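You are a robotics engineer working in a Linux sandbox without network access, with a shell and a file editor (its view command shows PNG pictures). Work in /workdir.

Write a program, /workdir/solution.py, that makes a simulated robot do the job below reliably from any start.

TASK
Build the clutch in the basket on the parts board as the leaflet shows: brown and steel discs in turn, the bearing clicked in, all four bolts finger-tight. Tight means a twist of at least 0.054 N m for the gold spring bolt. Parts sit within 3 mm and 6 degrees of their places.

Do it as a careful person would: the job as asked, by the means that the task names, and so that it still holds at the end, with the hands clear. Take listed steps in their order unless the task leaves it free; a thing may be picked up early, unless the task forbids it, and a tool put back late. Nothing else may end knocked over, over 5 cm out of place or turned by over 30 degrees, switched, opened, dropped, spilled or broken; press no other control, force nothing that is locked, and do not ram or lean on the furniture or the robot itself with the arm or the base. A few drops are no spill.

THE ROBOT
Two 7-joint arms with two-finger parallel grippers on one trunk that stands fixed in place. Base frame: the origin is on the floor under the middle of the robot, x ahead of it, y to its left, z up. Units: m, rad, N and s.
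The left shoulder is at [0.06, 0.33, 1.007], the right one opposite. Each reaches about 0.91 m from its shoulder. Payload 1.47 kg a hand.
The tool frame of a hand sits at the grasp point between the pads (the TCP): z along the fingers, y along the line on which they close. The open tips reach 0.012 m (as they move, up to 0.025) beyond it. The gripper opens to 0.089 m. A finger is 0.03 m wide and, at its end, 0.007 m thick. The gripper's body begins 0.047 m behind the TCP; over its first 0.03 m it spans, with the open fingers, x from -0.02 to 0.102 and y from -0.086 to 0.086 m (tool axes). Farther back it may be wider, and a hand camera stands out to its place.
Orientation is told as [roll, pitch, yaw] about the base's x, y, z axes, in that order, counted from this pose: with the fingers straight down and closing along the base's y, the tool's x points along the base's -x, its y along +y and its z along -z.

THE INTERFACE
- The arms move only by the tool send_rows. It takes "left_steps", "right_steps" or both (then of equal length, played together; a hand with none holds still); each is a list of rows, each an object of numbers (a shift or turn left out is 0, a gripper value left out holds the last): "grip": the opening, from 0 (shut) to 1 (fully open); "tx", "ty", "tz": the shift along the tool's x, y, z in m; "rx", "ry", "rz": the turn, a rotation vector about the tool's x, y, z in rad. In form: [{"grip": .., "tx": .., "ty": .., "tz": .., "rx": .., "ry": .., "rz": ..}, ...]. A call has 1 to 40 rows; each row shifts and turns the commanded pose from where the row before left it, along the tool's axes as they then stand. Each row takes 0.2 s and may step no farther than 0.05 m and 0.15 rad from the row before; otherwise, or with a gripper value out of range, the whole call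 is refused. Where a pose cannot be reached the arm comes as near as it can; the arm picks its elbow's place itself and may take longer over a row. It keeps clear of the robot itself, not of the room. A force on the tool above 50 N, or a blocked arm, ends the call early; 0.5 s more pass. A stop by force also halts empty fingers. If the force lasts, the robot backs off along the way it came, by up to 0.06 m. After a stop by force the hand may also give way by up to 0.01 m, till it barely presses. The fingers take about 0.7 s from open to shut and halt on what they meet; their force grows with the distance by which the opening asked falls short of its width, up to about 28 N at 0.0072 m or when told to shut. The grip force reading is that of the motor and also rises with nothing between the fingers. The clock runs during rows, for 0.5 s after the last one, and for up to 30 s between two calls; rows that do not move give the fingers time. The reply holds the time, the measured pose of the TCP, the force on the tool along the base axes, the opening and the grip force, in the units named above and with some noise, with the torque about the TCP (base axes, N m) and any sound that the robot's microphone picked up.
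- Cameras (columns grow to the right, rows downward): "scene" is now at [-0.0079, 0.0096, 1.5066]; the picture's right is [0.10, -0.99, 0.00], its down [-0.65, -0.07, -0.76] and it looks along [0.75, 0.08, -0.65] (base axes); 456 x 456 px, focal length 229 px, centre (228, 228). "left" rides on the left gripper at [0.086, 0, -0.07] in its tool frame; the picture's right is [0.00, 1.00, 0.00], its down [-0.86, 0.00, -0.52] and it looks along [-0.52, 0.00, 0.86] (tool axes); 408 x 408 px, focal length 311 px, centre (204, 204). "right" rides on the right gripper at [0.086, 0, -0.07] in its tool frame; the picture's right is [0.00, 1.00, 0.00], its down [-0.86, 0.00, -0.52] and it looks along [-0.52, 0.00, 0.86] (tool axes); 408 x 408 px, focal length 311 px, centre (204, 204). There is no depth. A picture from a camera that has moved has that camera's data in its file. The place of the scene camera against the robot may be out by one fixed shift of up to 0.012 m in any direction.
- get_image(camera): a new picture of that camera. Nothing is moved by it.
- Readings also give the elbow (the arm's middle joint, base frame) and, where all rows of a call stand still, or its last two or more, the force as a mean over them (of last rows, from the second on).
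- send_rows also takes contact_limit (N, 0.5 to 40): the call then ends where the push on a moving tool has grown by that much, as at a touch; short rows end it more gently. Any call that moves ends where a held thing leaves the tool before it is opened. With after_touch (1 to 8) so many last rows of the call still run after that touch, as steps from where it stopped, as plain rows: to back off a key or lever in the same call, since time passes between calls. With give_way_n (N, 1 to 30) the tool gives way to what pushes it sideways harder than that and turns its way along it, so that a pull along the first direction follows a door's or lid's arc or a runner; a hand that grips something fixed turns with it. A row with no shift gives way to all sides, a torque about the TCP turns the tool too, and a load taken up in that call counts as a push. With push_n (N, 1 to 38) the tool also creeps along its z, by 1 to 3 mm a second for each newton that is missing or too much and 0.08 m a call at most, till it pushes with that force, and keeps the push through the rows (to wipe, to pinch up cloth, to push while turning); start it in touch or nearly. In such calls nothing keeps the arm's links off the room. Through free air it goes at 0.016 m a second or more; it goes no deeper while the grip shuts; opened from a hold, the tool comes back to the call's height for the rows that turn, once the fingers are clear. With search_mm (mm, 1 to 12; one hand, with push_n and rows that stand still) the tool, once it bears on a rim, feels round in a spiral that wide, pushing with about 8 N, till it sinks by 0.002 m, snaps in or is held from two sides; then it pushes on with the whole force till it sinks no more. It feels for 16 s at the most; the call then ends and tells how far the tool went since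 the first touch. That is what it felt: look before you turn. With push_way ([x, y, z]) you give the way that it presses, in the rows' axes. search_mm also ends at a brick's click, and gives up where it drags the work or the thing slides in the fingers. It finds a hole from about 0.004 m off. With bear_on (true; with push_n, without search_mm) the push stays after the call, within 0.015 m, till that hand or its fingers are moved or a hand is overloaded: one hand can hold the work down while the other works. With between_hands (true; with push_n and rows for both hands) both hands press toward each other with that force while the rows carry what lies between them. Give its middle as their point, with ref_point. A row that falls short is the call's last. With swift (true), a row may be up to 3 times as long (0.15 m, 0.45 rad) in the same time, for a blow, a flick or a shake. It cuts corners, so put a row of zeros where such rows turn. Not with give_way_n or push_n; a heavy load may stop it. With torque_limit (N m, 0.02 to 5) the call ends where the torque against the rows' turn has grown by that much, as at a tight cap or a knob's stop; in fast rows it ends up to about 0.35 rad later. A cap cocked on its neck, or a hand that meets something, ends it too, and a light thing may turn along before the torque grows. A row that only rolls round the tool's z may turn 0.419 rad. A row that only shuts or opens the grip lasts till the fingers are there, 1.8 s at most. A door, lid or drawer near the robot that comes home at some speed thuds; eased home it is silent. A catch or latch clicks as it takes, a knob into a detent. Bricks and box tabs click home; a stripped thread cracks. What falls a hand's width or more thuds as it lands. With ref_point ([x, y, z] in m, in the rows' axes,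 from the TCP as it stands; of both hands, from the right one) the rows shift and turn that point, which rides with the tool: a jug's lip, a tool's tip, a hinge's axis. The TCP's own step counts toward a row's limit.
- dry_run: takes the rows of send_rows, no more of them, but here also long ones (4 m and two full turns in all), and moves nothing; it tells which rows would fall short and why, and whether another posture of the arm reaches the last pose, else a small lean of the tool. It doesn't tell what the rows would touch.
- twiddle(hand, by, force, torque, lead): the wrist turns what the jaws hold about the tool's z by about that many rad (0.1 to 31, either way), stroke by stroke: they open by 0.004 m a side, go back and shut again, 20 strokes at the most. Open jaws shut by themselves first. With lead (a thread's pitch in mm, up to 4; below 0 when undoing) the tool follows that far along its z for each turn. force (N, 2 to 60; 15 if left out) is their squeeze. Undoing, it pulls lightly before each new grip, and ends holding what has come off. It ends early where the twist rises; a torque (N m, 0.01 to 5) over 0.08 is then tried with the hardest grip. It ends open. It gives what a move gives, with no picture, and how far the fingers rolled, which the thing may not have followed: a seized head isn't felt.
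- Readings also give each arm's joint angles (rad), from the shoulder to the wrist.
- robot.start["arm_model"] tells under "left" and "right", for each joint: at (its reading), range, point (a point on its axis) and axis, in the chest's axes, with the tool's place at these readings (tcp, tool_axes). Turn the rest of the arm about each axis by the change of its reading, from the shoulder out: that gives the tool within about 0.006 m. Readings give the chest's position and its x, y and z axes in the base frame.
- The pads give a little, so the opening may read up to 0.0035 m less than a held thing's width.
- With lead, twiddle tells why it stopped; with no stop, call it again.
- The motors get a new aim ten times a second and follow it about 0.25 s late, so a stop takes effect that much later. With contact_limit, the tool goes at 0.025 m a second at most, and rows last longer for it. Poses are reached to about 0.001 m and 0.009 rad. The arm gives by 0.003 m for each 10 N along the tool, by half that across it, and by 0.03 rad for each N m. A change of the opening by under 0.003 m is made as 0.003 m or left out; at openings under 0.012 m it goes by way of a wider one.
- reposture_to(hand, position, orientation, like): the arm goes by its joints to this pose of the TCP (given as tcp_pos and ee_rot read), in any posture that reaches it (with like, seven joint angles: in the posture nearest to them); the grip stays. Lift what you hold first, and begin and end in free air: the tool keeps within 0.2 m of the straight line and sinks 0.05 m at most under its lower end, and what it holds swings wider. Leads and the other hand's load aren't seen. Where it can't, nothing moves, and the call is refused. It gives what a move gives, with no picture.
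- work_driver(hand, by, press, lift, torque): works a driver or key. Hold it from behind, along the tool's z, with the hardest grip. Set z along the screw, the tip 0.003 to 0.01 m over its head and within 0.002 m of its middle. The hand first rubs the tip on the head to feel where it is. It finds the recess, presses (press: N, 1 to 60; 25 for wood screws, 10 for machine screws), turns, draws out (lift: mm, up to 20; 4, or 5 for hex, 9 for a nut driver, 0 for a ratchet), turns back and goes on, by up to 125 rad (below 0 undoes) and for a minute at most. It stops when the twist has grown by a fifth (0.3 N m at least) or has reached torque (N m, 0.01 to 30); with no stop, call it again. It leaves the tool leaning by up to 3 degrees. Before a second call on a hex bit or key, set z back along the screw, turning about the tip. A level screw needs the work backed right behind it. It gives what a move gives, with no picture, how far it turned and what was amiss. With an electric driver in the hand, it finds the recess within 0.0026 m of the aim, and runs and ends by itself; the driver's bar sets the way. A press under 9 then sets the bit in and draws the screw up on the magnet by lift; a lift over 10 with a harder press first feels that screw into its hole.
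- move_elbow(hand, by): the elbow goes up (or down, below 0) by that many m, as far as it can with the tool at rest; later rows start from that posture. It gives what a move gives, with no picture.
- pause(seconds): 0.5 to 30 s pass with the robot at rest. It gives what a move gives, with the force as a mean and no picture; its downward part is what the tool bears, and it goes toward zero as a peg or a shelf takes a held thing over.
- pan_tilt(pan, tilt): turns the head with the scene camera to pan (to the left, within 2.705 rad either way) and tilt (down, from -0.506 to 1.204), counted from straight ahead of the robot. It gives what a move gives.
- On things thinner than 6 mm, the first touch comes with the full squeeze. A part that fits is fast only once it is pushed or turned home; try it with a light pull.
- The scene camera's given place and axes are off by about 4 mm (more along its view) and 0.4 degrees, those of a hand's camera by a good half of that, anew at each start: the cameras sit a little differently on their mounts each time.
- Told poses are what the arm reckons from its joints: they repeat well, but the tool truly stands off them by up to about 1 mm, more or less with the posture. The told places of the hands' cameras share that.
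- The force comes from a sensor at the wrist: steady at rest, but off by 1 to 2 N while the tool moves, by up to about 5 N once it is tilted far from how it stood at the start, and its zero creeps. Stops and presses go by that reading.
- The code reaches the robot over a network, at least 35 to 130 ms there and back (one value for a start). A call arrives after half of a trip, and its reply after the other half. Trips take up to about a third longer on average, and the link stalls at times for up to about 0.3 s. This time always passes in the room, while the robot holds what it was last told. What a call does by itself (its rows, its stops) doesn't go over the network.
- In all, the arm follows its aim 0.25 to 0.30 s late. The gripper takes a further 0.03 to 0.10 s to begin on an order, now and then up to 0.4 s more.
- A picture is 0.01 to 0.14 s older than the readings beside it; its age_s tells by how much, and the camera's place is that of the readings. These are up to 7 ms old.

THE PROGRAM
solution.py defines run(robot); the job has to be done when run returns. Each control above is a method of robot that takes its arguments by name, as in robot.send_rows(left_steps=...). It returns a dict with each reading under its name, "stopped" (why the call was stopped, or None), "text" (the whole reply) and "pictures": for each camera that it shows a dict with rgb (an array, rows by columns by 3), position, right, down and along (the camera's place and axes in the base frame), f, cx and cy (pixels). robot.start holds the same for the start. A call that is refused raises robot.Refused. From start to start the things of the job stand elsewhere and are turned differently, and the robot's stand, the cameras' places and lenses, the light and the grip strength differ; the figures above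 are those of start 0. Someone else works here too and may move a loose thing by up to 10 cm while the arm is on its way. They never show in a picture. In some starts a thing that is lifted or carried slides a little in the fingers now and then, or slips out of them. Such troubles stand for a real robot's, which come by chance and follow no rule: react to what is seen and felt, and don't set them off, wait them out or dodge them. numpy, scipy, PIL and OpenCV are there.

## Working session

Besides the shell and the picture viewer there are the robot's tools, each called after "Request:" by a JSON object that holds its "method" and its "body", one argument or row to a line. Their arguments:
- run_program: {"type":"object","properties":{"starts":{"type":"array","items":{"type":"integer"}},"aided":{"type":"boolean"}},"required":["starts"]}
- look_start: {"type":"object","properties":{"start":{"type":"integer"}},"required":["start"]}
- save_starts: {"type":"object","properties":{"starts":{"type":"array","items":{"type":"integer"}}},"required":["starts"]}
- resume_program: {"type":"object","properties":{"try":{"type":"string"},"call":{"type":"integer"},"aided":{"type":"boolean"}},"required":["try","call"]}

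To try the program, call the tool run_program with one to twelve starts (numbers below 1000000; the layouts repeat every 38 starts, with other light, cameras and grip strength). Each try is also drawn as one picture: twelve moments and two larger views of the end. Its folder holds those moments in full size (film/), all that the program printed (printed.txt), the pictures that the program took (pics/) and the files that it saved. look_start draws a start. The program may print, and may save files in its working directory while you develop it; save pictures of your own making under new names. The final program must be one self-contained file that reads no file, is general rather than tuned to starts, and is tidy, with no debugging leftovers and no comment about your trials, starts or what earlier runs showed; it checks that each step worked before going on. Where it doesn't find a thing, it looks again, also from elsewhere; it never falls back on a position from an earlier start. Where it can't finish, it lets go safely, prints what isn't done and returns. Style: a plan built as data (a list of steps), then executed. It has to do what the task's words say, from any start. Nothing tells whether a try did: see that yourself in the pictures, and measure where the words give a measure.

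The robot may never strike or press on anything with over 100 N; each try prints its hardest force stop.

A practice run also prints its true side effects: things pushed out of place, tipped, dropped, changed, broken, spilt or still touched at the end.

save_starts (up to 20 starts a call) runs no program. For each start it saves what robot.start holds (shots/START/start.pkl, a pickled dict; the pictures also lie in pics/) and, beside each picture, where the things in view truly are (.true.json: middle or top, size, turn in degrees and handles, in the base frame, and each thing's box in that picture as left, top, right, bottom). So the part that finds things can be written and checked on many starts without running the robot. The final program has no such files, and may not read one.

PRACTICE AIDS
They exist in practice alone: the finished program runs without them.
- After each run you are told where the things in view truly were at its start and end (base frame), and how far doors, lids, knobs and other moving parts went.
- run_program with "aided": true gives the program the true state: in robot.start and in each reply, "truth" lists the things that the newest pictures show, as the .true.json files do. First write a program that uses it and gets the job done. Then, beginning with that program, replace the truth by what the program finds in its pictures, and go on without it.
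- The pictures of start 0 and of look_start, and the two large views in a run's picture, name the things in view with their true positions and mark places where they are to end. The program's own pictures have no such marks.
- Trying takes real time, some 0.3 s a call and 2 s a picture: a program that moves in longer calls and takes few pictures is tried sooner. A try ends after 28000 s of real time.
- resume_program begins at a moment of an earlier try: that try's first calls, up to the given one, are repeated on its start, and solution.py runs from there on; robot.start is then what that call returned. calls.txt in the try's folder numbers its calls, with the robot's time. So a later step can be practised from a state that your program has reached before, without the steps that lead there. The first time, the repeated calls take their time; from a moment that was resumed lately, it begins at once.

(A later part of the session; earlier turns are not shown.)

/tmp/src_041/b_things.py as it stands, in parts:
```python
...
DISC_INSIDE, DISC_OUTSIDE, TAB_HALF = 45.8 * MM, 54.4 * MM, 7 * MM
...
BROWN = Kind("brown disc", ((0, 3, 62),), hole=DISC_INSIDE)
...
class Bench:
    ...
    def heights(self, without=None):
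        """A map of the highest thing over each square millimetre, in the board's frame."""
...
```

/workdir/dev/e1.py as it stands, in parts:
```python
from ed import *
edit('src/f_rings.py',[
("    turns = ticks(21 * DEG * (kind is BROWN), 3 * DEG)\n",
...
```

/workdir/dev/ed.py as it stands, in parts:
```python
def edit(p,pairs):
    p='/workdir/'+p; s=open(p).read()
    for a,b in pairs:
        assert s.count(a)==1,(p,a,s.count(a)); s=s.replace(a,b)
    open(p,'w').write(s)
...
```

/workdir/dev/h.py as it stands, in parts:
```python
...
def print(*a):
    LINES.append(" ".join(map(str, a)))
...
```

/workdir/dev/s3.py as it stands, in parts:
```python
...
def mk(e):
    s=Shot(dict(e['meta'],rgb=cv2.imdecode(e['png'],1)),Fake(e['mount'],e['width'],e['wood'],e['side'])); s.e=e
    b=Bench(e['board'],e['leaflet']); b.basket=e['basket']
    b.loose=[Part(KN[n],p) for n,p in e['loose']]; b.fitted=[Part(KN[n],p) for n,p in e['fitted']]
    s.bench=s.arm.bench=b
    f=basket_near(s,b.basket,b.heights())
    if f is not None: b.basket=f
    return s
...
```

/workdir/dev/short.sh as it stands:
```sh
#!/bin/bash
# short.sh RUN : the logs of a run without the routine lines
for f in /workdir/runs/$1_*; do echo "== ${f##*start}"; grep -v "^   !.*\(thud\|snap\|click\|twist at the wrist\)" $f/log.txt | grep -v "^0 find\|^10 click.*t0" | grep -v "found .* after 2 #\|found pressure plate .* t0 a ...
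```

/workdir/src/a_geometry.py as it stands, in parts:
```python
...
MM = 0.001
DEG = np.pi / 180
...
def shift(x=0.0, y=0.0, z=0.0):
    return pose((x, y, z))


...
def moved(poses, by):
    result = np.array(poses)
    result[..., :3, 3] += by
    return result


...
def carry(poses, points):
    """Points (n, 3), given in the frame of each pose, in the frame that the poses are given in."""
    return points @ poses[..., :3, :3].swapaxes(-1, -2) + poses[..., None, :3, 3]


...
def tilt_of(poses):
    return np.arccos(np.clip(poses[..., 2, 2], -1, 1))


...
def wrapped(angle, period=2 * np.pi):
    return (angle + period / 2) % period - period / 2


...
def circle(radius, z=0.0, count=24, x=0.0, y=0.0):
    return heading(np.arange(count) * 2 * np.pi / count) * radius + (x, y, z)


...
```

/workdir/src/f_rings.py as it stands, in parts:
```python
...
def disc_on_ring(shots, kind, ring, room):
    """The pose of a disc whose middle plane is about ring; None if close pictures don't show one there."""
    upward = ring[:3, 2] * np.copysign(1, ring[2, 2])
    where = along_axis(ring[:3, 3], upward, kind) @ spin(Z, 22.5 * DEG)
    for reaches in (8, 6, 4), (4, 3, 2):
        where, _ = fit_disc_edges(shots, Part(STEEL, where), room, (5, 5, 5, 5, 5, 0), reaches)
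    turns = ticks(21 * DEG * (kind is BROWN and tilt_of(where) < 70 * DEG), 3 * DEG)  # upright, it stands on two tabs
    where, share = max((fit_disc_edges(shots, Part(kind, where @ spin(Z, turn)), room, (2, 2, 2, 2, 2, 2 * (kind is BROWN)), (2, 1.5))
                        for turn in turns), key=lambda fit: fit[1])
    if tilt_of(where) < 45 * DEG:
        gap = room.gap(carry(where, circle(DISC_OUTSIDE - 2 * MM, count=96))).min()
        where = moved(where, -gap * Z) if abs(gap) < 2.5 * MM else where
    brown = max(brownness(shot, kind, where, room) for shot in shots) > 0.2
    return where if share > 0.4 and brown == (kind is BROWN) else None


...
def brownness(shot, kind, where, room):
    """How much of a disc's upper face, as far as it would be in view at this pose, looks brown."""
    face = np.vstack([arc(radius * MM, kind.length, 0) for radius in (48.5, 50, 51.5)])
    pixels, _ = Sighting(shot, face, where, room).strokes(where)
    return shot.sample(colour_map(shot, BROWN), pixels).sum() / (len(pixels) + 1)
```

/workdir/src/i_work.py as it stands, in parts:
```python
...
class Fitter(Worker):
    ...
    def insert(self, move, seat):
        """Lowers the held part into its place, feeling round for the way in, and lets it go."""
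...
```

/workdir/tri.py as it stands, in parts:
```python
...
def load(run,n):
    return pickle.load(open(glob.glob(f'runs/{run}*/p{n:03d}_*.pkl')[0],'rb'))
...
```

Request:
{"method": "run_program", "body": {
  "starts": [1960,1961,1963,1964,1967,1968,1969,1971],
  "aided": true
}}

```text
start 1960: the program ran to its end; ended at 328 s after 209 calls; force stops 0; side effects: none; picture: runs/047_start1960/film.png
truly, at the start (base frame, m): brown friction disc middle [0.457, 0.248, 0.81], turned -90.0 degrees; steel clutch disc middle [0.601, 0.248, 0.805], turned -90.0 degrees; brown friction disc middle [0.493, 0.248, 0.81], turned -90.0 degrees; steel clutch disc middle [0.637, 0.248, 0.805], turned -90.0 degrees; brown friction disc middle [0.529, 0.248, 0.81], turned -90.0 degrees; steel clutch disc middle [0.673, 0.248, 0.805], turned -90.0 degrees; brown friction disc middle [0.565, 0.248, 0.81], turned -90.0 degrees; four-cup pressure plate middle [0.583, -0.2, 0.765], turned 171.0 degrees; red clutch spring middle [0.438, -0.19, 0.766], turned -15.0 degrees; red clutch spring middle [0.483, 0.089, 0.766], turned -18.0 degrees; red clutch spring middle [0.453, 0.005, 0.766], turned 28.0 degrees; red clutch spring middle [0.4, -0.267, 0.749], turned -92.0 degrees; black lifter pin middle [0.556, -0.333, 0.75], turned -3.0 degrees; gold spring bolt middle [0.436, 0.091, 0.763], turned 160.0 degrees; gold spring bolt middle [0.448, -0.15, 0.763], turned -55.0 degrees; gold spring bolt middle [0.539, -0.057, 0.763], turned 54.0 degrees
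truly, at the end (base frame, m): brown friction disc middle [0.457, 0.248, 0.81], turned -90.0 degrees; steel clutch disc middle [0.575, 0.039, 0.778], turned 167.0 degrees; brown friction disc middle [0.493, 0.248, 0.81], turned -90.0 degrees; steel clutch disc middle [0.637, 0.248, 0.805], turned -90.0 degrees; brown friction disc middle [0.574, 0.041, 0.78], turned 180.0 degrees; steel clutch disc middle [0.673, 0.248, 0.805], turned -90.0 degrees; brown friction disc middle [0.576, 0.04, 0.775], turned 135.0 degrees; four-cup pressure plate middle [0.583, -0.2, 0.765], turned 171.0 degrees; red clutch spring middle [0.483, 0.089, 0.766], turned -18.0 degrees; red clutch spring middle [0.453, 0.005, 0.766], turned 28.0 degrees; gold spring bolt middle [0.436, 0.091, 0.763], turned 160.0 degrees; gold spring bolt middle [0.539, -0.057, 0.763], turned 54.0 degrees
3 brown disc 2  c208 t321  -101.9 g3.3 -68.8 -40.3 g80.3 -40.0 | [-0.8  0.7  0.4] t0 y180

start 1961: the program ran to its end; ended at 385 s after 228 calls; force stops 0; side effects: none; picture: runs/047_start1961/film.png
truly, at the start (base frame, m): brown friction disc middle [0.457, 0.298, 0.81], turned -90.0 degrees; steel clutch disc middle [0.601, 0.298, 0.805], turned -90.0 degrees; brown friction disc middle [0.493, 0.298, 0.81], turned -90.0 degrees; steel clutch disc middle [0.637, 0.298, 0.805], turned -90.0 degrees; brown friction disc middle [0.529, 0.298, 0.81], turned -90.0 degrees; steel clutch disc middle [0.673, 0.298, 0.805], turned -90.0 degrees; brown friction disc middle [0.565, 0.298, 0.81], turned -90.0 degrees; four-cup pressure plate middle [0.635, -0.09, 0.765], turned -90.0 degrees; red clutch spring middle [0.719, -0.149, 0.754], turned 91.0 degrees; red clutch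 spring middle [0.513, -0.066, 0.766], turned -169.0 degrees; red clutch spring middle [0.405, -0.176, 0.754], turned -138.0 degrees; red clutch spring middle [0.728, -0.21, 0.749], turned 90.0 degrees; black lifter pin middle [0.425, -0.271, 0.75], turned -134.0 degrees; gold spring bolt middle [0.433, -0.13, 0.763], turned 45.0 degrees; gold spring bolt middle [0.721, -0.035, 0.751], turned 17.0 degrees; gold spring bolt middle [0.538, -0.28, 0.751], turned -178.0 degrees
truly, at the end (base frame, m): brown friction disc middle [0.457, 0.298, 0.81], turned -90.0 degrees; steel clutch disc middle [0.575, 0.091, 0.778], turned -32.0 degrees; brown friction disc middle [0.493, 0.298, 0.81], turned -90.0 degrees; steel clutch disc middle [0.637, 0.298, 0.805], turned -90.0 degrees; brown friction disc middle [0.576, 0.09, 0.78], turned 180.0 degrees; steel clutch disc middle [0.673, 0.298, 0.805], turned -90.0 degrees; brown friction disc middle [0.575, 0.09, 0.775], turned -180.0 degrees; four-cup pressure plate middle [0.635, -0.09, 0.765], turned -90.0 degrees; red clutch spring middle [0.719, -0.149, 0.754], turned 91.0 degrees; red clutch spring middle [0.513, -0.066, 0.766], turned -169.0 degrees; red clutch spring middle [0.728, -0.21, 0.749], turned 90.0 degrees
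3 brown disc 2  c225 t377  -103.6 g2.9 -68.5 T39.1 g80.8 -39.4 | [ 1.  -0.3  0.1] t0 y180

start 1963: the program ran to its end; ended at 373 s after 223 calls; force stops 0; side effects: none; picture: runs/047_start1963/film.png
truly, at the start (base frame, m): brown friction disc middle [0.457, 0.348, 0.81], turned -90.0 degrees; steel clutch disc middle [0.601, 0.348, 0.805], turned -90.0 degrees; brown friction disc middle [0.493, 0.348, 0.81], turned -90.0 degrees; steel clutch disc middle [0.637, 0.348, 0.805], turned -90.0 degrees; brown friction disc middle [0.529, 0.348, 0.81], turned -90.0 degrees; steel clutch disc middle [0.673, 0.348, 0.805], turned -90.0 degrees; brown friction disc middle [0.565, 0.348, 0.81], turned -90.0 degrees; four-cup pressure plate middle [0.681, -0.058, 0.765], turned 13.0 degrees; red clutch spring middle [0.415, 0.003, 0.754], turned 97.0 degrees; red clutch spring middle [0.396, -0.057, 0.749], turned -89.0 degrees; red clutch spring middle [0.512, 0.03, 0.766], turned 137.0 degrees; red clutch spring middle [0.644, -0.177, 0.766], turned -161.0 degrees; black lifter pin middle [0.409, -0.179, 0.747], turned -90.0 degrees; gold spring bolt middle [0.59, 0.048, 0.763], turned -63.0 degrees; gold spring bolt middle [0.403, 0.132, 0.751], turned 138.0 degrees; gold spring bolt middle [0.398, 0.043, 0.751], turned -88.0 degrees
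truly, at the end (base frame, m): brown friction disc middle [0.457, 0.348, 0.81], turned -90.0 degrees; steel clutch disc middle [0.575, 0.14, 0.778], turned 166.0 degrees; brown friction disc middle [0.493, 0.348, 0.81], turned -90.0 degrees; steel clutch disc middle [0.637, 0.348, 0.805], turned -90.0 degrees; brown friction disc middle [0.576, 0.14, 0.78], turned -180.0 degrees; steel clutch disc middle [0.673, 0.348, 0.805], turned -90.0 degrees; brown friction disc middle [0.576, 0.14, 0.775], turned -180.0 degrees; four-cup pressure plate middle [0.681, -0.058, 0.765], turned 13.0 degrees; red clutch spring middle [0.512, 0.03, 0.766], turned 136.0 degrees; gold spring bolt middle [0.59, 0.048, 0.763], turned -63.0 degrees; gold spring bolt middle [0.403, 0.132, 0.751], turned 138.0 degrees; gold spring bolt middle [0.398, 0.043, 0.751], turned -88.0 degrees
3 brown disc 2  c220 t363  -101.8 g2.8 -72.5 -40.3 g80.8 -40.3 | [ 1.1 -0.2  0.5] t0 y-180

start 1964: the program ran to its end; ended at 469 s after 260 calls; force stops 0; side effects: none; picture: runs/047_start1964/film.png
truly, at the start (base frame, m): brown friction disc middle [0.457, 0.248, 0.81], turned -90.0 degrees; steel clutch disc middle [0.601, 0.248, 0.805], turned -90.0 degrees; brown friction disc middle [0.493, 0.248, 0.81], turned -90.0 degrees; steel clutch disc middle [0.637, 0.248, 0.805], turned -90.0 degrees; brown friction disc middle [0.529, 0.248, 0.81], turned -90.0 degrees; steel clutch disc middle [0.673, 0.248, 0.805], turned -90.0 degrees; brown friction disc middle [0.565, 0.248, 0.81], turned -90.0 degrees; four-cup pressure plate middle [0.635, -0.14, 0.765], turned -90.0 degrees; red clutch spring middle [0.435, -0.112, 0.766], turned 32.0 degrees; red clutch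 spring middle [0.459, -0.032, 0.766], turned 136.0 degrees; red clutch spring middle [0.587, -0.052, 0.766], turned -137.0 degrees; red clutch spring middle [0.62, -0.323, 0.754], turned -176.0 degrees; black lifter pin middle [0.667, -0.331, 0.75], turned -150.0 degrees; gold spring bolt middle [0.483, 0.109, 0.763], turned -170.0 degrees; gold spring bolt middle [0.457, 0.013, 0.763], turned -44.0 degrees; gold spring bolt middle [0.725, -0.296, 0.751], turned -13.0 degrees
truly, at the end (base frame, m): brown friction disc middle [0.457, 0.248, 0.81], turned -90.0 degrees; brown friction disc middle [0.493, 0.248, 0.81], turned -90.0 degrees; steel clutch disc middle [0.637, 0.248, 0.805], turned -90.0 degrees; brown friction disc middle [0.575, 0.04, 0.78], turned -180.0 degrees; steel clutch disc middle [0.673, 0.248, 0.805], turned -90.0 degrees; brown friction disc middle [0.575, 0.041, 0.775], turned 180.0 degrees; four-cup pressure plate middle [0.635, -0.14, 0.765], turned -90.0 degrees; red clutch spring middle [0.435, -0.112, 0.766], turned 32.0 degrees; red clutch spring middle [0.459, -0.032, 0.766], turned 136.0 degrees; red clutch spring middle [0.587, -0.052, 0.766], turned -137.0 degrees; gold spring bolt middle [0.667, -0.001, 0.763], turned 94.0 degrees; gold spring bolt middle [0.483, 0.109, 0.763], turned -170.0 degrees; gold spring bolt middle [0.457, 0.013, 0.763], turned -44.0 degrees; blue release bearing middle [0.545, -0.301, 0.756], turned -27.0 degrees
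3 brown disc 2  c257 t460  -102.9 g2.9 -68.6 -39.2 g80.3 -40.4 | [-0.3 -0.4  0.4] t0 y-180

start 1967: the program ran to its end; ended at 566 s after 284 calls; force stops 0; side effects: none; picture: runs/047_start1967/film.png
truly, at the start (base frame, m): brown friction disc middle [0.457, 0.398, 0.81], turned -90.0 degrees; steel clutch disc middle [0.601, 0.398, 0.805], turned -90.0 degrees; brown friction disc middle [0.493, 0.398, 0.81], turned -90.0 degrees; steel clutch disc middle [0.637, 0.398, 0.805], turned -90.0 degrees; brown friction disc middle [0.529, 0.398, 0.81], turned -90.0 degrees; steel clutch disc middle [0.673, 0.398, 0.805], turned -90.0 degrees; brown friction disc middle [0.565, 0.398, 0.81], turned -90.0 degrees; four-cup pressure plate middle [0.635, 0.01, 0.765], turned -90.0 degrees; red clutch spring middle [0.481, 0.194, 0.766], turned -37.0 degrees; red clutch spring middle [0.681, 0.11, 0.766], turned -117.0 degrees; red clutch spring middle [0.59, -0.181, 0.754], turned 2.0 degrees; black lifter pin middle [0.508, -0.11, 0.761], turned 159.0 degrees; gold spring bolt middle [0.537, -0.027, 0.763], turned -176.0 degrees; gold spring bolt middle [0.443, 0.212, 0.763], turned 26.0 degrees; gold spring bolt middle [0.674, 0.214, 0.763], turned 4.0 degrees; gold spring bolt middle [0.709, -0.12, 0.751], turned 51.0 degrees
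truly, at the end (base frame, m): brown friction disc middle [0.457, 0.398, 0.81], turned -90.0 degrees; steel clutch disc middle [0.574, 0.19, 0.778], turned 165.0 degrees; brown friction disc middle [0.493, 0.398, 0.81], turned -90.0 degrees; steel clutch disc middle [0.637, 0.398, 0.805], turned -90.0 degrees; brown friction disc middle [0.575, 0.191, 0.78], turned 180.0 degrees; steel clutch disc middle [0.673, 0.398, 0.805], turned -90.0 degrees; brown friction disc middle [0.575, 0.19, 0.775], turned 180.0 degrees; four-cup pressure plate middle [0.635, 0.01, 0.765], turned -90.0 degrees; gold spring bolt middle [0.537, -0.027, 0.763], turned -176.0 degrees; gold spring bolt middle [0.674, 0.214, 0.763], turned 4.0 degrees
3 brown disc 2  c281 t559  -102.7 g2.8 -68.5 T38.4 g81.2 -39.1 | [ 0.2  0.5 -0.2] t0 y180

start 1968: the program ran to its end; ended at 343 s after 207 calls; force stops 0; side effects: none; picture: runs/047_start1968/film.png
truly, at the start (base frame, m): brown friction disc middle [0.457, 0.298, 0.81], turned -90.0 degrees; steel clutch disc middle [0.601, 0.298, 0.805], turned -90.0 degrees; brown friction disc middle [0.493, 0.298, 0.81], turned -90.0 degrees; steel clutch disc middle [0.637, 0.298, 0.805], turned -90.0 degrees; brown friction disc middle [0.529, 0.298, 0.81], turned -90.0 degrees; steel clutch disc middle [0.673, 0.298, 0.805], turned -90.0 degrees; brown friction disc middle [0.565, 0.298, 0.81], turned -90.0 degrees; four-cup pressure plate middle [0.649, -0.12, 0.765], turned -33.0 degrees; red clutch spring middle [0.513, -0.117, 0.766], turned -180.0 degrees; red clutch spring middle [0.677, 0.158, 0.766], turned 13.0 degrees; red clutch spring middle [0.406, -0.122, 0.749], turned 91.0 degrees; red clutch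 spring middle [0.711, -0.275, 0.754], turned 170.0 degrees; black lifter pin middle [0.436, -0.235, 0.761], turned -35.0 degrees; gold spring bolt middle [0.458, 0.064, 0.763], turned 91.0 degrees; gold spring bolt middle [0.443, 0.0, 0.763], turned 10.0 degrees; gold spring bolt middle [0.585, -0.257, 0.763], turned -138.0 degrees
truly, at the end (base frame, m): brown friction disc middle [0.457, 0.298, 0.81], turned -90.0 degrees; steel clutch disc middle [0.575, 0.09, 0.778], turned 166.0 degrees; brown friction disc middle [0.493, 0.298, 0.81], turned -90.0 degrees; steel clutch disc middle [0.637, 0.298, 0.805], turned -90.0 degrees; brown friction disc middle [0.575, 0.09, 0.78], turned -180.0 degrees; steel clutch disc middle [0.673, 0.298, 0.805], turned -90.0 degrees; brown friction disc middle [0.575, 0.09, 0.775], turned 180.0 degrees; four-cup pressure plate middle [0.649, -0.12, 0.765], turned -33.0 degrees; red clutch spring middle [0.677, 0.158, 0.766], turned 13.0 degrees; gold spring bolt middle [0.458, 0.064, 0.763], turned 91.0 degrees
3 brown disc 2  c204 t334  -101.9 g2.9 -67.6 T39.3 g81.9 -39.9 | [ 0.3 -0.2  0.4] t0 y-180

start 1969: the program ran to its end; ended at 653 s after 316 calls; force stops 0; side effects: none; picture: runs/047_start1969/film.png
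truly, at the start (base frame, m): brown friction disc middle [0.457, 0.248, 0.81], turned -90.0 degrees; steel clutch disc middle [0.601, 0.248, 0.805], turned -90.0 degrees; brown friction disc middle [0.493, 0.248, 0.81], turned -90.0 degrees; steel clutch disc middle [0.637, 0.248, 0.805], turned -90.0 degrees; brown friction disc middle [0.529, 0.248, 0.81], turned -90.0 degrees; steel clutch disc middle [0.673, 0.248, 0.805], turned -90.0 degrees; brown friction disc middle [0.565, 0.248, 0.81], turned -90.0 degrees; four-cup pressure plate middle [0.626, -0.098, 0.765], turned 84.0 degrees; red clutch spring middle [0.716, -0.221, 0.754], turned 79.0 degrees; red clutch spring middle [0.444, -0.166, 0.766], turned -92.0 degrees; red clutch spring middle [0.53, -0.073, 0.766], turned 79.0 degrees; red clutch spring middle [0.536, -0.27, 0.766], turned 85.0 degrees; black lifter pin middle [0.534, -0.302, 0.761], turned 69.0 degrees; gold spring bolt middle [0.719, 0.063, 0.751], turned 137.0 degrees; gold spring bolt middle [0.409, 0.018, 0.751], turned 97.0 degrees; gold spring bolt middle [0.463, 0.034, 0.763], turned 25.0 degrees
truly, at the end (base frame, m): brown friction disc middle [0.457, 0.248, 0.81], turned -90.0 degrees; brown friction disc middle [0.493, 0.248, 0.81], turned -90.0 degrees; steel clutch disc middle [0.637, 0.248, 0.805], turned -90.0 degrees; brown friction disc middle [0.575, 0.04, 0.78], turned -180.0 degrees; steel clutch disc middle [0.673, 0.248, 0.805], turned -90.0 degrees; brown friction disc middle [0.575, 0.041, 0.775], turned 180.0 degrees; four-cup pressure plate middle [0.626, -0.098, 0.765], turned 84.0 degrees; red clutch spring middle [0.716, -0.221, 0.754], turned 79.0 degrees; red clutch spring middle [0.444, -0.166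, 0.766], turned -92.0 degrees; red clutch spring middle [0.53, -0.073, 0.766], turned 79.0 degrees; gold spring bolt middle [0.463, 0.034, 0.763], turned 25.0 degrees; blue release bearing middle [0.421, -0.292, 0.752], turned -157.0 degrees
3 brown disc 2  c313 t645  -100.8 g2.9 -68.4 -81.6 g0.0 -38.7 g80.3 -39.6 | [ 0.1 -0.  -0.1] t0 y-180

start 1971: the program ran to its end; ended at 418 s after 236 calls; force stops 0; side effects: none; picture: runs/047_start1971/film.png
truly, at the start (base frame, m): brown friction disc middle [0.507, 0.348, 0.81], turned -90.0 degrees; steel clutch disc middle [0.651, 0.348, 0.805], turned -90.0 degrees; brown friction disc middle [0.543, 0.348, 0.81], turned -90.0 degrees; steel clutch disc middle [0.687, 0.348, 0.805], turned -90.0 degrees; brown friction disc middle [0.579, 0.348, 0.81], turned -90.0 degrees; steel clutch disc middle [0.723, 0.348, 0.805], turned -90.0 degrees; brown friction disc middle [0.615, 0.348, 0.81], turned -90.0 degrees; four-cup pressure plate middle [0.658, -0.072, 0.765], turned 109.0 degrees; red clutch spring middle [0.46, -0.002, 0.754], turned 167.0 degrees; red clutch spring middle [0.524, 0.079, 0.766], turned 45.0 degrees; red clutch spring middle [0.779, -0.127, 0.749], turned 90.0 degrees; red clutch spring middle [0.671, -0.229, 0.749], turned 177.0 degrees; black lifter pin middle [0.465, -0.206, 0.75], turned 87.0 degrees; gold spring bolt middle [0.75, 0.057, 0.763], turned -62.0 degrees; gold spring bolt middle [0.485, 0.124, 0.763], turned -40.0 degrees; gold spring bolt middle [0.466, -0.06, 0.751], turned -166.0 degrees
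truly, at the end (base frame, m): brown friction disc middle [0.507, 0.348, 0.81], turned -90.0 degrees; steel clutch disc middle [0.625, 0.14, 0.778], turned 169.0 degrees; brown friction disc middle [0.543, 0.348, 0.81], turned -90.0 degrees; steel clutch disc middle [0.687, 0.348, 0.805], turned -90.0 degrees; brown friction disc middle [0.625, 0.141, 0.78], turned 180.0 degrees; steel clutch disc middle [0.723, 0.348, 0.805], turned -90.0 degrees; brown friction disc middle [0.625, 0.14, 0.775], turned -180.0 degrees; four-cup pressure plate middle [0.658, -0.072, 0.765], turned 109.0 degrees; red clutch spring middle [0.46, -0.002, 0.754], turned 167.0 degrees; red clutch spring middle [0.524, 0.079, 0.766], turned 45.0 degrees; blue release bearing middle [0.624, -0.198, 0.756], turned 104.0 degrees
3 brown disc 2  c233 t408  -101.7 g2.7 -71.9 -39.6 g80.3 -40.6 | [ 0.   0.7 -0.3] t0 y180
```

```bash
cd /workdir; dev/short.sh 047 150
```

```text
== 1960
1 brown disc 1  c128 t198  -101.6 g3.3 -71.6 -39.7 g81.0 -40.2 | [ 1.  -0.4 -0. ] t0 y135
2 steel disc 1  c157 t245  -98.2 g1.5 -45.5 | [-0.1 -1.   0.5] t0 y167
3 brown disc 2  c208 t321  -101.9 g3.3 -68.8 -40.3 g80.3 -40.0 | [-0.8  0.7  0.4] t0 y180
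== 1961
1 brown disc 1  c121 t188  -101.7 g2.9 -71.6 -40.5 g81.3 -40.5 | [ 0.1 -0.3  0. ] t0 y-180
2 steel disc 1  c152 t236  -97.1 g1.6 -46.4 | [-0.   0.6  0.6] t180 y-32
   found brown disc [-4, -5, 44] t10 after 5 shots (from #27) err 0.9 true t10
   take [-4, -5, 44] t10: left HOLD tool t10 cost 0.2 z14.5
3 brown disc 2  c225 t377  -103.6 g2.9 -68.5 T39.1 g80.8 -39.4 | [ 1.  -0.3  0.1] t0 y180
== 1963
   found brown disc [-4, -4, 44] t11 after 5 shots (from #19) err 0.7 true t10
1 brown disc 1  c140 t245  -101.9 g2.8 -71.4 -39.7 g80.8 -40.3 | [ 0.8 -0.1  0. ] t0 y-180
2 steel disc 1  c171 t291  -97.3 g1.6 -46.5 | [-0.1 -0.2  1.2] t0 y166
3 brown disc 2  c220 t363  -101.8 g2.8 -72.5 -40.3 g80.8 -40.3 | [ 1.1 -0.2  0.5] t0 y-180
== 1964
   found brown disc [-3, -4, 46] t11 after 5 shots (from #19) err 2.0 true t10
1 brown disc 1  c146 t258  -102.4 g2.9 -72.0 T39.5 g81.6 -39.6 | [ 0.1  0.4 -0.1] t0 y180
2 steel disc 1  c181 t314  -97.8 g1.6 -45.9 | [-0.  -1.4  0.8] t0 y166
   found brown disc [-3, -5, 45] t9 after 7 shots (from #32) err 1.5 true t10
3 brown disc 2  c257 t460  -102.9 g2.9 -68.6 -39.2 g80.3 -40.4 | [-0.3 -0.4  0.4] t0 y-180
== 1967
   found brown disc [-4, -3, 45] t14 after 5 shots (from #19) err 2.1 true t13
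1 brown disc 1  c146 t269  -103.4 g2.8 -69.2 -40.0 g80.9 -40.5 | [ 0.2 -0.2 -0.2] t0 y180
2 steel disc 1  c174 t318  -97.9 g1.7 -44.8 | [-0.5 -0.1  0.7] t0 y165
   found brown disc [1, -7, 45] t11 after 14 shots (from #32) err 1.1 true t10
3 brown disc 2  c281 t559  -102.7 g2.8 -68.5 T38.4 g81.2 -39.1 | [ 0.2  0.5 -0.2] t0 y180
== 1968
1 brown disc 1  c126 t206  -102.2 g2.9 -71.5 -40.2 g80.9 -40.1 | [ 0.3 -0.1 -0.4] t0 y180
2 steel disc 1  c155 t258  -97.7 g1.6 -44.9 | [0.1 0.3 0.4] t0 y166
   take [-3, -5, 43] t0: left HOLD tool t0 cost 0.0 z14.5
3 brown disc 2  c204 t334  -101.9 g2.9 -67.6 T39.3 g81.9 -39.9 | [ 0.3 -0.2  0.4] t0 y-180
== 1969
   found brown disc [-4, -5, 44] t11 after 5 shots (from #19) err 0.8 true t10
   take [-4, -5, 44] t11: left HOLD tool t11 cost 0.2 z14.5
1 brown disc 1  c150 t273  -101.6 g2.9 -71.4 -38.5 g80.6 -39.9 | [0.4 0.8 0.2] t0 y180
2 steel disc 1  c180 t323  -98.3 g1.4 -44.4 | [0.1 1.  0.6] t0 y167
   found brown disc [-8, -13, 33] t80 after 11 shots (from #32) err 15.6 true t10
   take [-8, -13, 33] t80: left pinch tool t10 cost 0.0 z1.5
brown disc 2: the fingers missed the brown disc
   found brown disc [-4, -5, 45] t10 after 5 shots (from #45) err 1.9 true t10
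3 brown disc 2  c313 t645  -100.8 g2.9 -68.4 -81.6 g0.0 -38.7 g80.3 -39.6 | [ 0.1 -0.  -0.1] t0 y-180
== 1971
   found brown disc [-1, -6, 45] t9 after 7 shots (from #19) err 1.1 true t10
1 brown disc 1  c156 t287  -101.7 g2.7 -69.0 -39.5 g81.5 -39.6 | [-0.3 -0.3 -0.7] t0 y-180
2 steel disc 1  c185 t334  -97.4 g1.6 -46.9 | [ 0.  -0.6  0.1] t0 y169
3 brown disc 2  c233 t408  -101.7 g2.7 -71.9 -39.6 g80.3 -40.6 | [ 0.   0.7 -0.3] t0 y180
```

```bash
cd /workdir && sed -n '78,215p' src/b_things.py
```

```text
@dataclass(eq=False)
class Part:
    kind: Kind
    pose: np.ndarray
    shots: list = field(default_factory=list)  # close pictures of it as it lies now
    known: bool = True  # whether the pose is more than a guess
    misses: int = 0  # how often the hand has gone for it in vain

    @property
    def middle(self):
        return self.pose[:3, 3] + self.pose[:3, 2] * self.kind.length / 2


class Bench:
    """What is known of the work place, and the room that it leaves for the arms."""

    CORNER, CELLS = np.array([-0.7, -0.9]), (1300, 1600)

    def __init__(self, board, leaflet=None):
        self.board, self.basket = board, board
        self.leaflet = board @ shift(0.17) if leaflet is None else leaflet  # the middle of its front edge
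        self.loose = []  # Parts, with poses in the base frame
        self.fitted = []  # Parts, with poses in the basket's frame

    def set_board(self, board):
        """Takes the board to be at this pose, with the discs in its rack."""
        self.__init__(board)
        for kind, slot, height in RACK:
            self.loose.append(Part(kind, board @ shift(slot, RACK_Y, height) @ spin(Y, 90 * DEG)
                                   @ level(0, 0, -kind.length / 2, 22.5 * DEG)))

    def note_lost(self, kind, point):
        """Notes that a part lies somewhere under a point, in a way that isn't known yet."""
        below = point - self.heights().gap(point, -4) * Z
        self.loose.insert(0, Part(kind, pose(below), known=False))

    def note_unfitted(self):
        """Notes that the last part fitted isn't in its seat after all."""
        part = self.fitted.pop()
        self.loose.insert(0, Part(part.kind, self.basket @ part.pose))

    def is_last_fitted(self, kind, seat):
        return self.fitted[-1].kind is kind and norm((self.fitted[-1].pose[:3, 3] - seat)[:2]) < MM

    def with_only(self, *loose):
        other = copy.copy(self)
        other.loose = list(loose)
        return other

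    def assembly(self):
        """The fitted parts, with poses in the base frame."""
        return [Part(part.kind, self.basket @ part.pose) for part in self.fitted]

    def is_in_basket(self, point, within=15 * MM):
        return norm((point - self.basket[:3, 3])[:2]) < within

    def is_open(self, point, kind):
        """Whether a part of this kind can be told from its surroundings at a point."""
        local, on_leaflet = carry(inverse(self.board), point[None])[0], carry(inverse(self.leaflet), point[None])[0]
        if norm(local[:2]) < GEAR_RADIUS:
            return kind in (SPRING, BOLT) and any(part.kind is PLATE for part in self.fitted)
        return (rectangle_mask(local, (-0.21, 0.35), (-0.55, 0.14)) and local[2] < 0.05
                and not rectangle_mask(on_leaflet, (-0.008, LEAFLET_DEPTH), (-LEAFLET_HALF - 0.008, LEAFLET_HALF + 0.008)))

    def free_spots(self, kind, room):
        """Up to two flat spots on the board with room for a part, as near to the robot as may be."""
        spots = carry(self.board, grid_points(np.arange(-0.138, 0.12, 0.01), np.arange(-0.34, 0.12, 0.01)).reshape(-1, 3))
        free = sum(room.gap(spots, round(kind.radius / MM) + extra) > -0.5 * MM for extra in (8, 16, 24, 32, 45, 60))
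        flat = np.abs(room.gap(spots, -9) - room.gap(spots, 9)) < 0.5 * MM
        far = np.hypot(spots[:, 0] - 0.06, np.abs(spots[:, 1]) + 0.33)  # from the farther shoulder
        costs = np.where(flat & (free > 0), 8 * np.maximum(far, 0.55) - 0.5 * free, np.inf)
        chosen = []
        while len(chosen) < 2 and np.isfinite(costs.min()):
            chosen.append(spots[costs.argmin()])
            costs[norm(spots - chosen[-1]) < 0.12] = np.inf
        return chosen

    def heights(self, without=None):
        """A map of the highest thing over each square millimetre, in the board's frame."""
        grid = np.full(self.CELLS, TABLE_TOP, np.float32)
        to_board = inverse(self.board)

        def raise_to(outline, top):
            cells = np.round((outline[:, 1::-1] - self.CORNER[::-1]) / MM).astype(np.int32)
            cells = np.clip(cells, 0, np.array(self.CELLS[::-1]) - 1)
            column, row, columns, rows = cv2.boundingRect(cells)
            inside = np.zeros((rows, columns), np.uint8)
            cv2.fillConvexPoly(inside, cv2.convexHull(cells - (column, row)), 1)
            patch = grid[row:row + rows, column:column + columns]
            np.maximum(patch, top, out=patch, where=inside > 0)

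        def raise_ring(where, inner, outer, top):
            rims = carry(where, np.array([circle(radius, z, 48) for radius in (inner, outer) for z in (0, top)]))
            for k in range(48):
                piece = rims[:, [k - 1, k]].reshape(-1, 3)
                raise_to(piece, piece[:, 2].max())

        for x0, x1, y0, y1, top in FURNITURE:
            raise_to(grid_points((x0, x1), (y0, y1)).reshape(-1, 3), top)
        for share in np.arange(0, 1, 0.05):
            xs, ys = np.array([share, 2 - share]) * LEAFLET_DEPTH / 2, np.array([-1, 1]) * (LEAFLET_HALF + 0.012)
            raise_to(carry(to_board @ self.leaflet, grid_points(xs, ys).reshape(-1, 3)), share * LEAFLET_HEIGHT + 0.01)
        basket = to_board @ self.basket
        for radius, top in (GEAR_RADIUS, GEAR_TOP), (WALL_OUTSIDE, STACK_FLOOR), (HUB_OUTSIDE, SHAFT_TOP):
            raise_to(carry(basket, circle(radius)), top)
        raise_ring(basket, HUB_INSIDE, HUB_OUTSIDE, HUB_TOP)
        raise_ring(basket, WALL_INSIDE, WALL_OUTSIDE, WALL_TOP)
        for x, y, _ in POSTS:
            raise_to(carry(basket, circle(POST_RADIUS, x=x, y=y)), POST_TOP)
        for part in self.assembly() + [part for part in self.loose if part is not without]:
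            if part.kind.hole:
                raise_ring(to_board @ part.pose, part.kind.hole, part.kind.radius, part.kind.length)
            else:
                for rims in carry(to_board @ part.pose, part.kind.rims()):
                    raise_to(rims, rims[:, 2].max())
        return HeightMap(grid, to_board, self.CORNER)


class HeightMap:
    def __init__(self, grid, to_board, corner):
        self.grids, self.to_board, self.corner = {0: grid}, to_board, corner

    def gap(self, points, berth=0):
        """How far each point is above the highest (or, below 0, lowest) within berth (mm) of it."""
        if berth not in self.grids:
            brush = cv2.getStructuringElement(cv2.MORPH_ELLIPSE if berth < 5 else cv2.MORPH_RECT, (2 * abs(berth) + 1,) * 2)
            self.grids[berth] = (cv2.dilate if berth > 0 else cv2.erode)(self.grids[0], brush)
        grid = self.grids[berth]
        local = points @ self.to_board[:3, :3].T + self.to_board[:3, 3]
        cells = np.clip(np.round((local[..., :2] - self.corner) / MM).astype(int), 0, np.array(grid.shape) - 1)
        return local[..., 2] - grid[cells[..., 0], cells[..., 1]]

    def finger_gap(self, tools, width, berth):
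        """For each tool pose, how far the fingers could sink before they touch something."""
        return self.gap(carry(tools, finger_points(width)), berth).min(-1)

    def hand_gap(self, tools, width, berth):
        """The same for the whole hand."""
```

```bash
cd /workdir/dev && grep -n "^FURNITURE" -A8 ../src/b_things.py; cat > e4.py <<'EOF'
from ed import *
edit('src/f_rings.py',[
("""    if tilt_of(where) < 45 * DEG:
        gap = room.gap(carry(where, circle(DISC_OUTSIDE - 2 * MM, count=96))).min()
        where = moved(where, -gap * Z) if abs(gap) < 2.5 * MM else where
    brown = max(brownness(shot, kind, where, room) for shot in shots) > 0.2
    return where if share > 0.4 and brown == (kind is BROWN) else None
""","""    rim = carry(where, circle(DISC_OUTSIDE - 2 * MM, count=96))
    if tilt_of(where) < 45 * DEG and abs(room.gap(rim).min()) < 2.5 * MM:
        where = moved(where, -room.gap(rim).min() * Z)
    brown = max(brownness(shot, kind, where, room) for shot in shots) > 0.2
    return where if share > 0.4 and brown == (kind is BROWN) and room.gap(rim, -3).min() > -28 * MM else None
""")])
EOF
python3 e4.py; python3 - <<'EOF'
import sys; sys.path.insert(0,'/workdir/dev')
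from s3 import *
for folder,e1,e2,w in pickle.load(open('/workdir/dev/turn.pkl','rb')):
    close=[mk(e1),mk(e2)]
    b=close[0].bench; part=[p for p in b.loose if p.kind is BROWN][0]; room=b.heights(without=part)
    r=disc_on_ring(close,BROWN,w@shift(z=1.5*MM),room)
    up=lambda w: round(wrapped(np.arctan2(w[2,1],w[2,0]),45*DEG)/DEG,1)
    print(folder,up(w),r is not None and up(r), room.gap(carry(w, circle(DISC_OUTSIDE - 2 * MM, count=96)),-3).min())
EOF
cd ..; ./dev.sh "LAST=99"; rm -rf /tmp/src_048; cp -r src /tmp/src_048
```

```text
10:FURNITURE = [  # x from, x to, y from, y to, top
11-    (*BOARD_X, *BOARD_Y, BOARD_TOP),
12-    (-MAT_HALF, MAT_HALF, -MAT_HALF, MAT_HALF, 0.0),
13-    (-0.140, 0.120, 0.148, 0.268, 0.023),  # disc rack
14-    (-0.109, -0.081, -0.316, -0.114, 0.017),  # bolt rail
15-    (0.022, 0.058, -0.308, -0.272, 0.011),  # pin block
16-    *[(-0.036, -0.024, y - 0.006, y + 0.006, 0.007) for y in (-0.14, -0.19, -0.24, -0.29)],  # pegs
17-    (-0.90, 0.70, -0.90, -0.72, 2.0),  # wall
18-]
041_start1941 16.0 22.2 -0.016720205560253
041_start1941 15.7 22.1 -0.017435198576023048
041_start1942 -8.8 -22.5 -0.018848314610939276
041_start1943 22.4 22.4 -0.018867909263394433
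041_start1943 -22.5 -22.5 -0.0191052989392686
041_start1943 22.4 22.3 -0.02025092553830643
2530 solution.py
```

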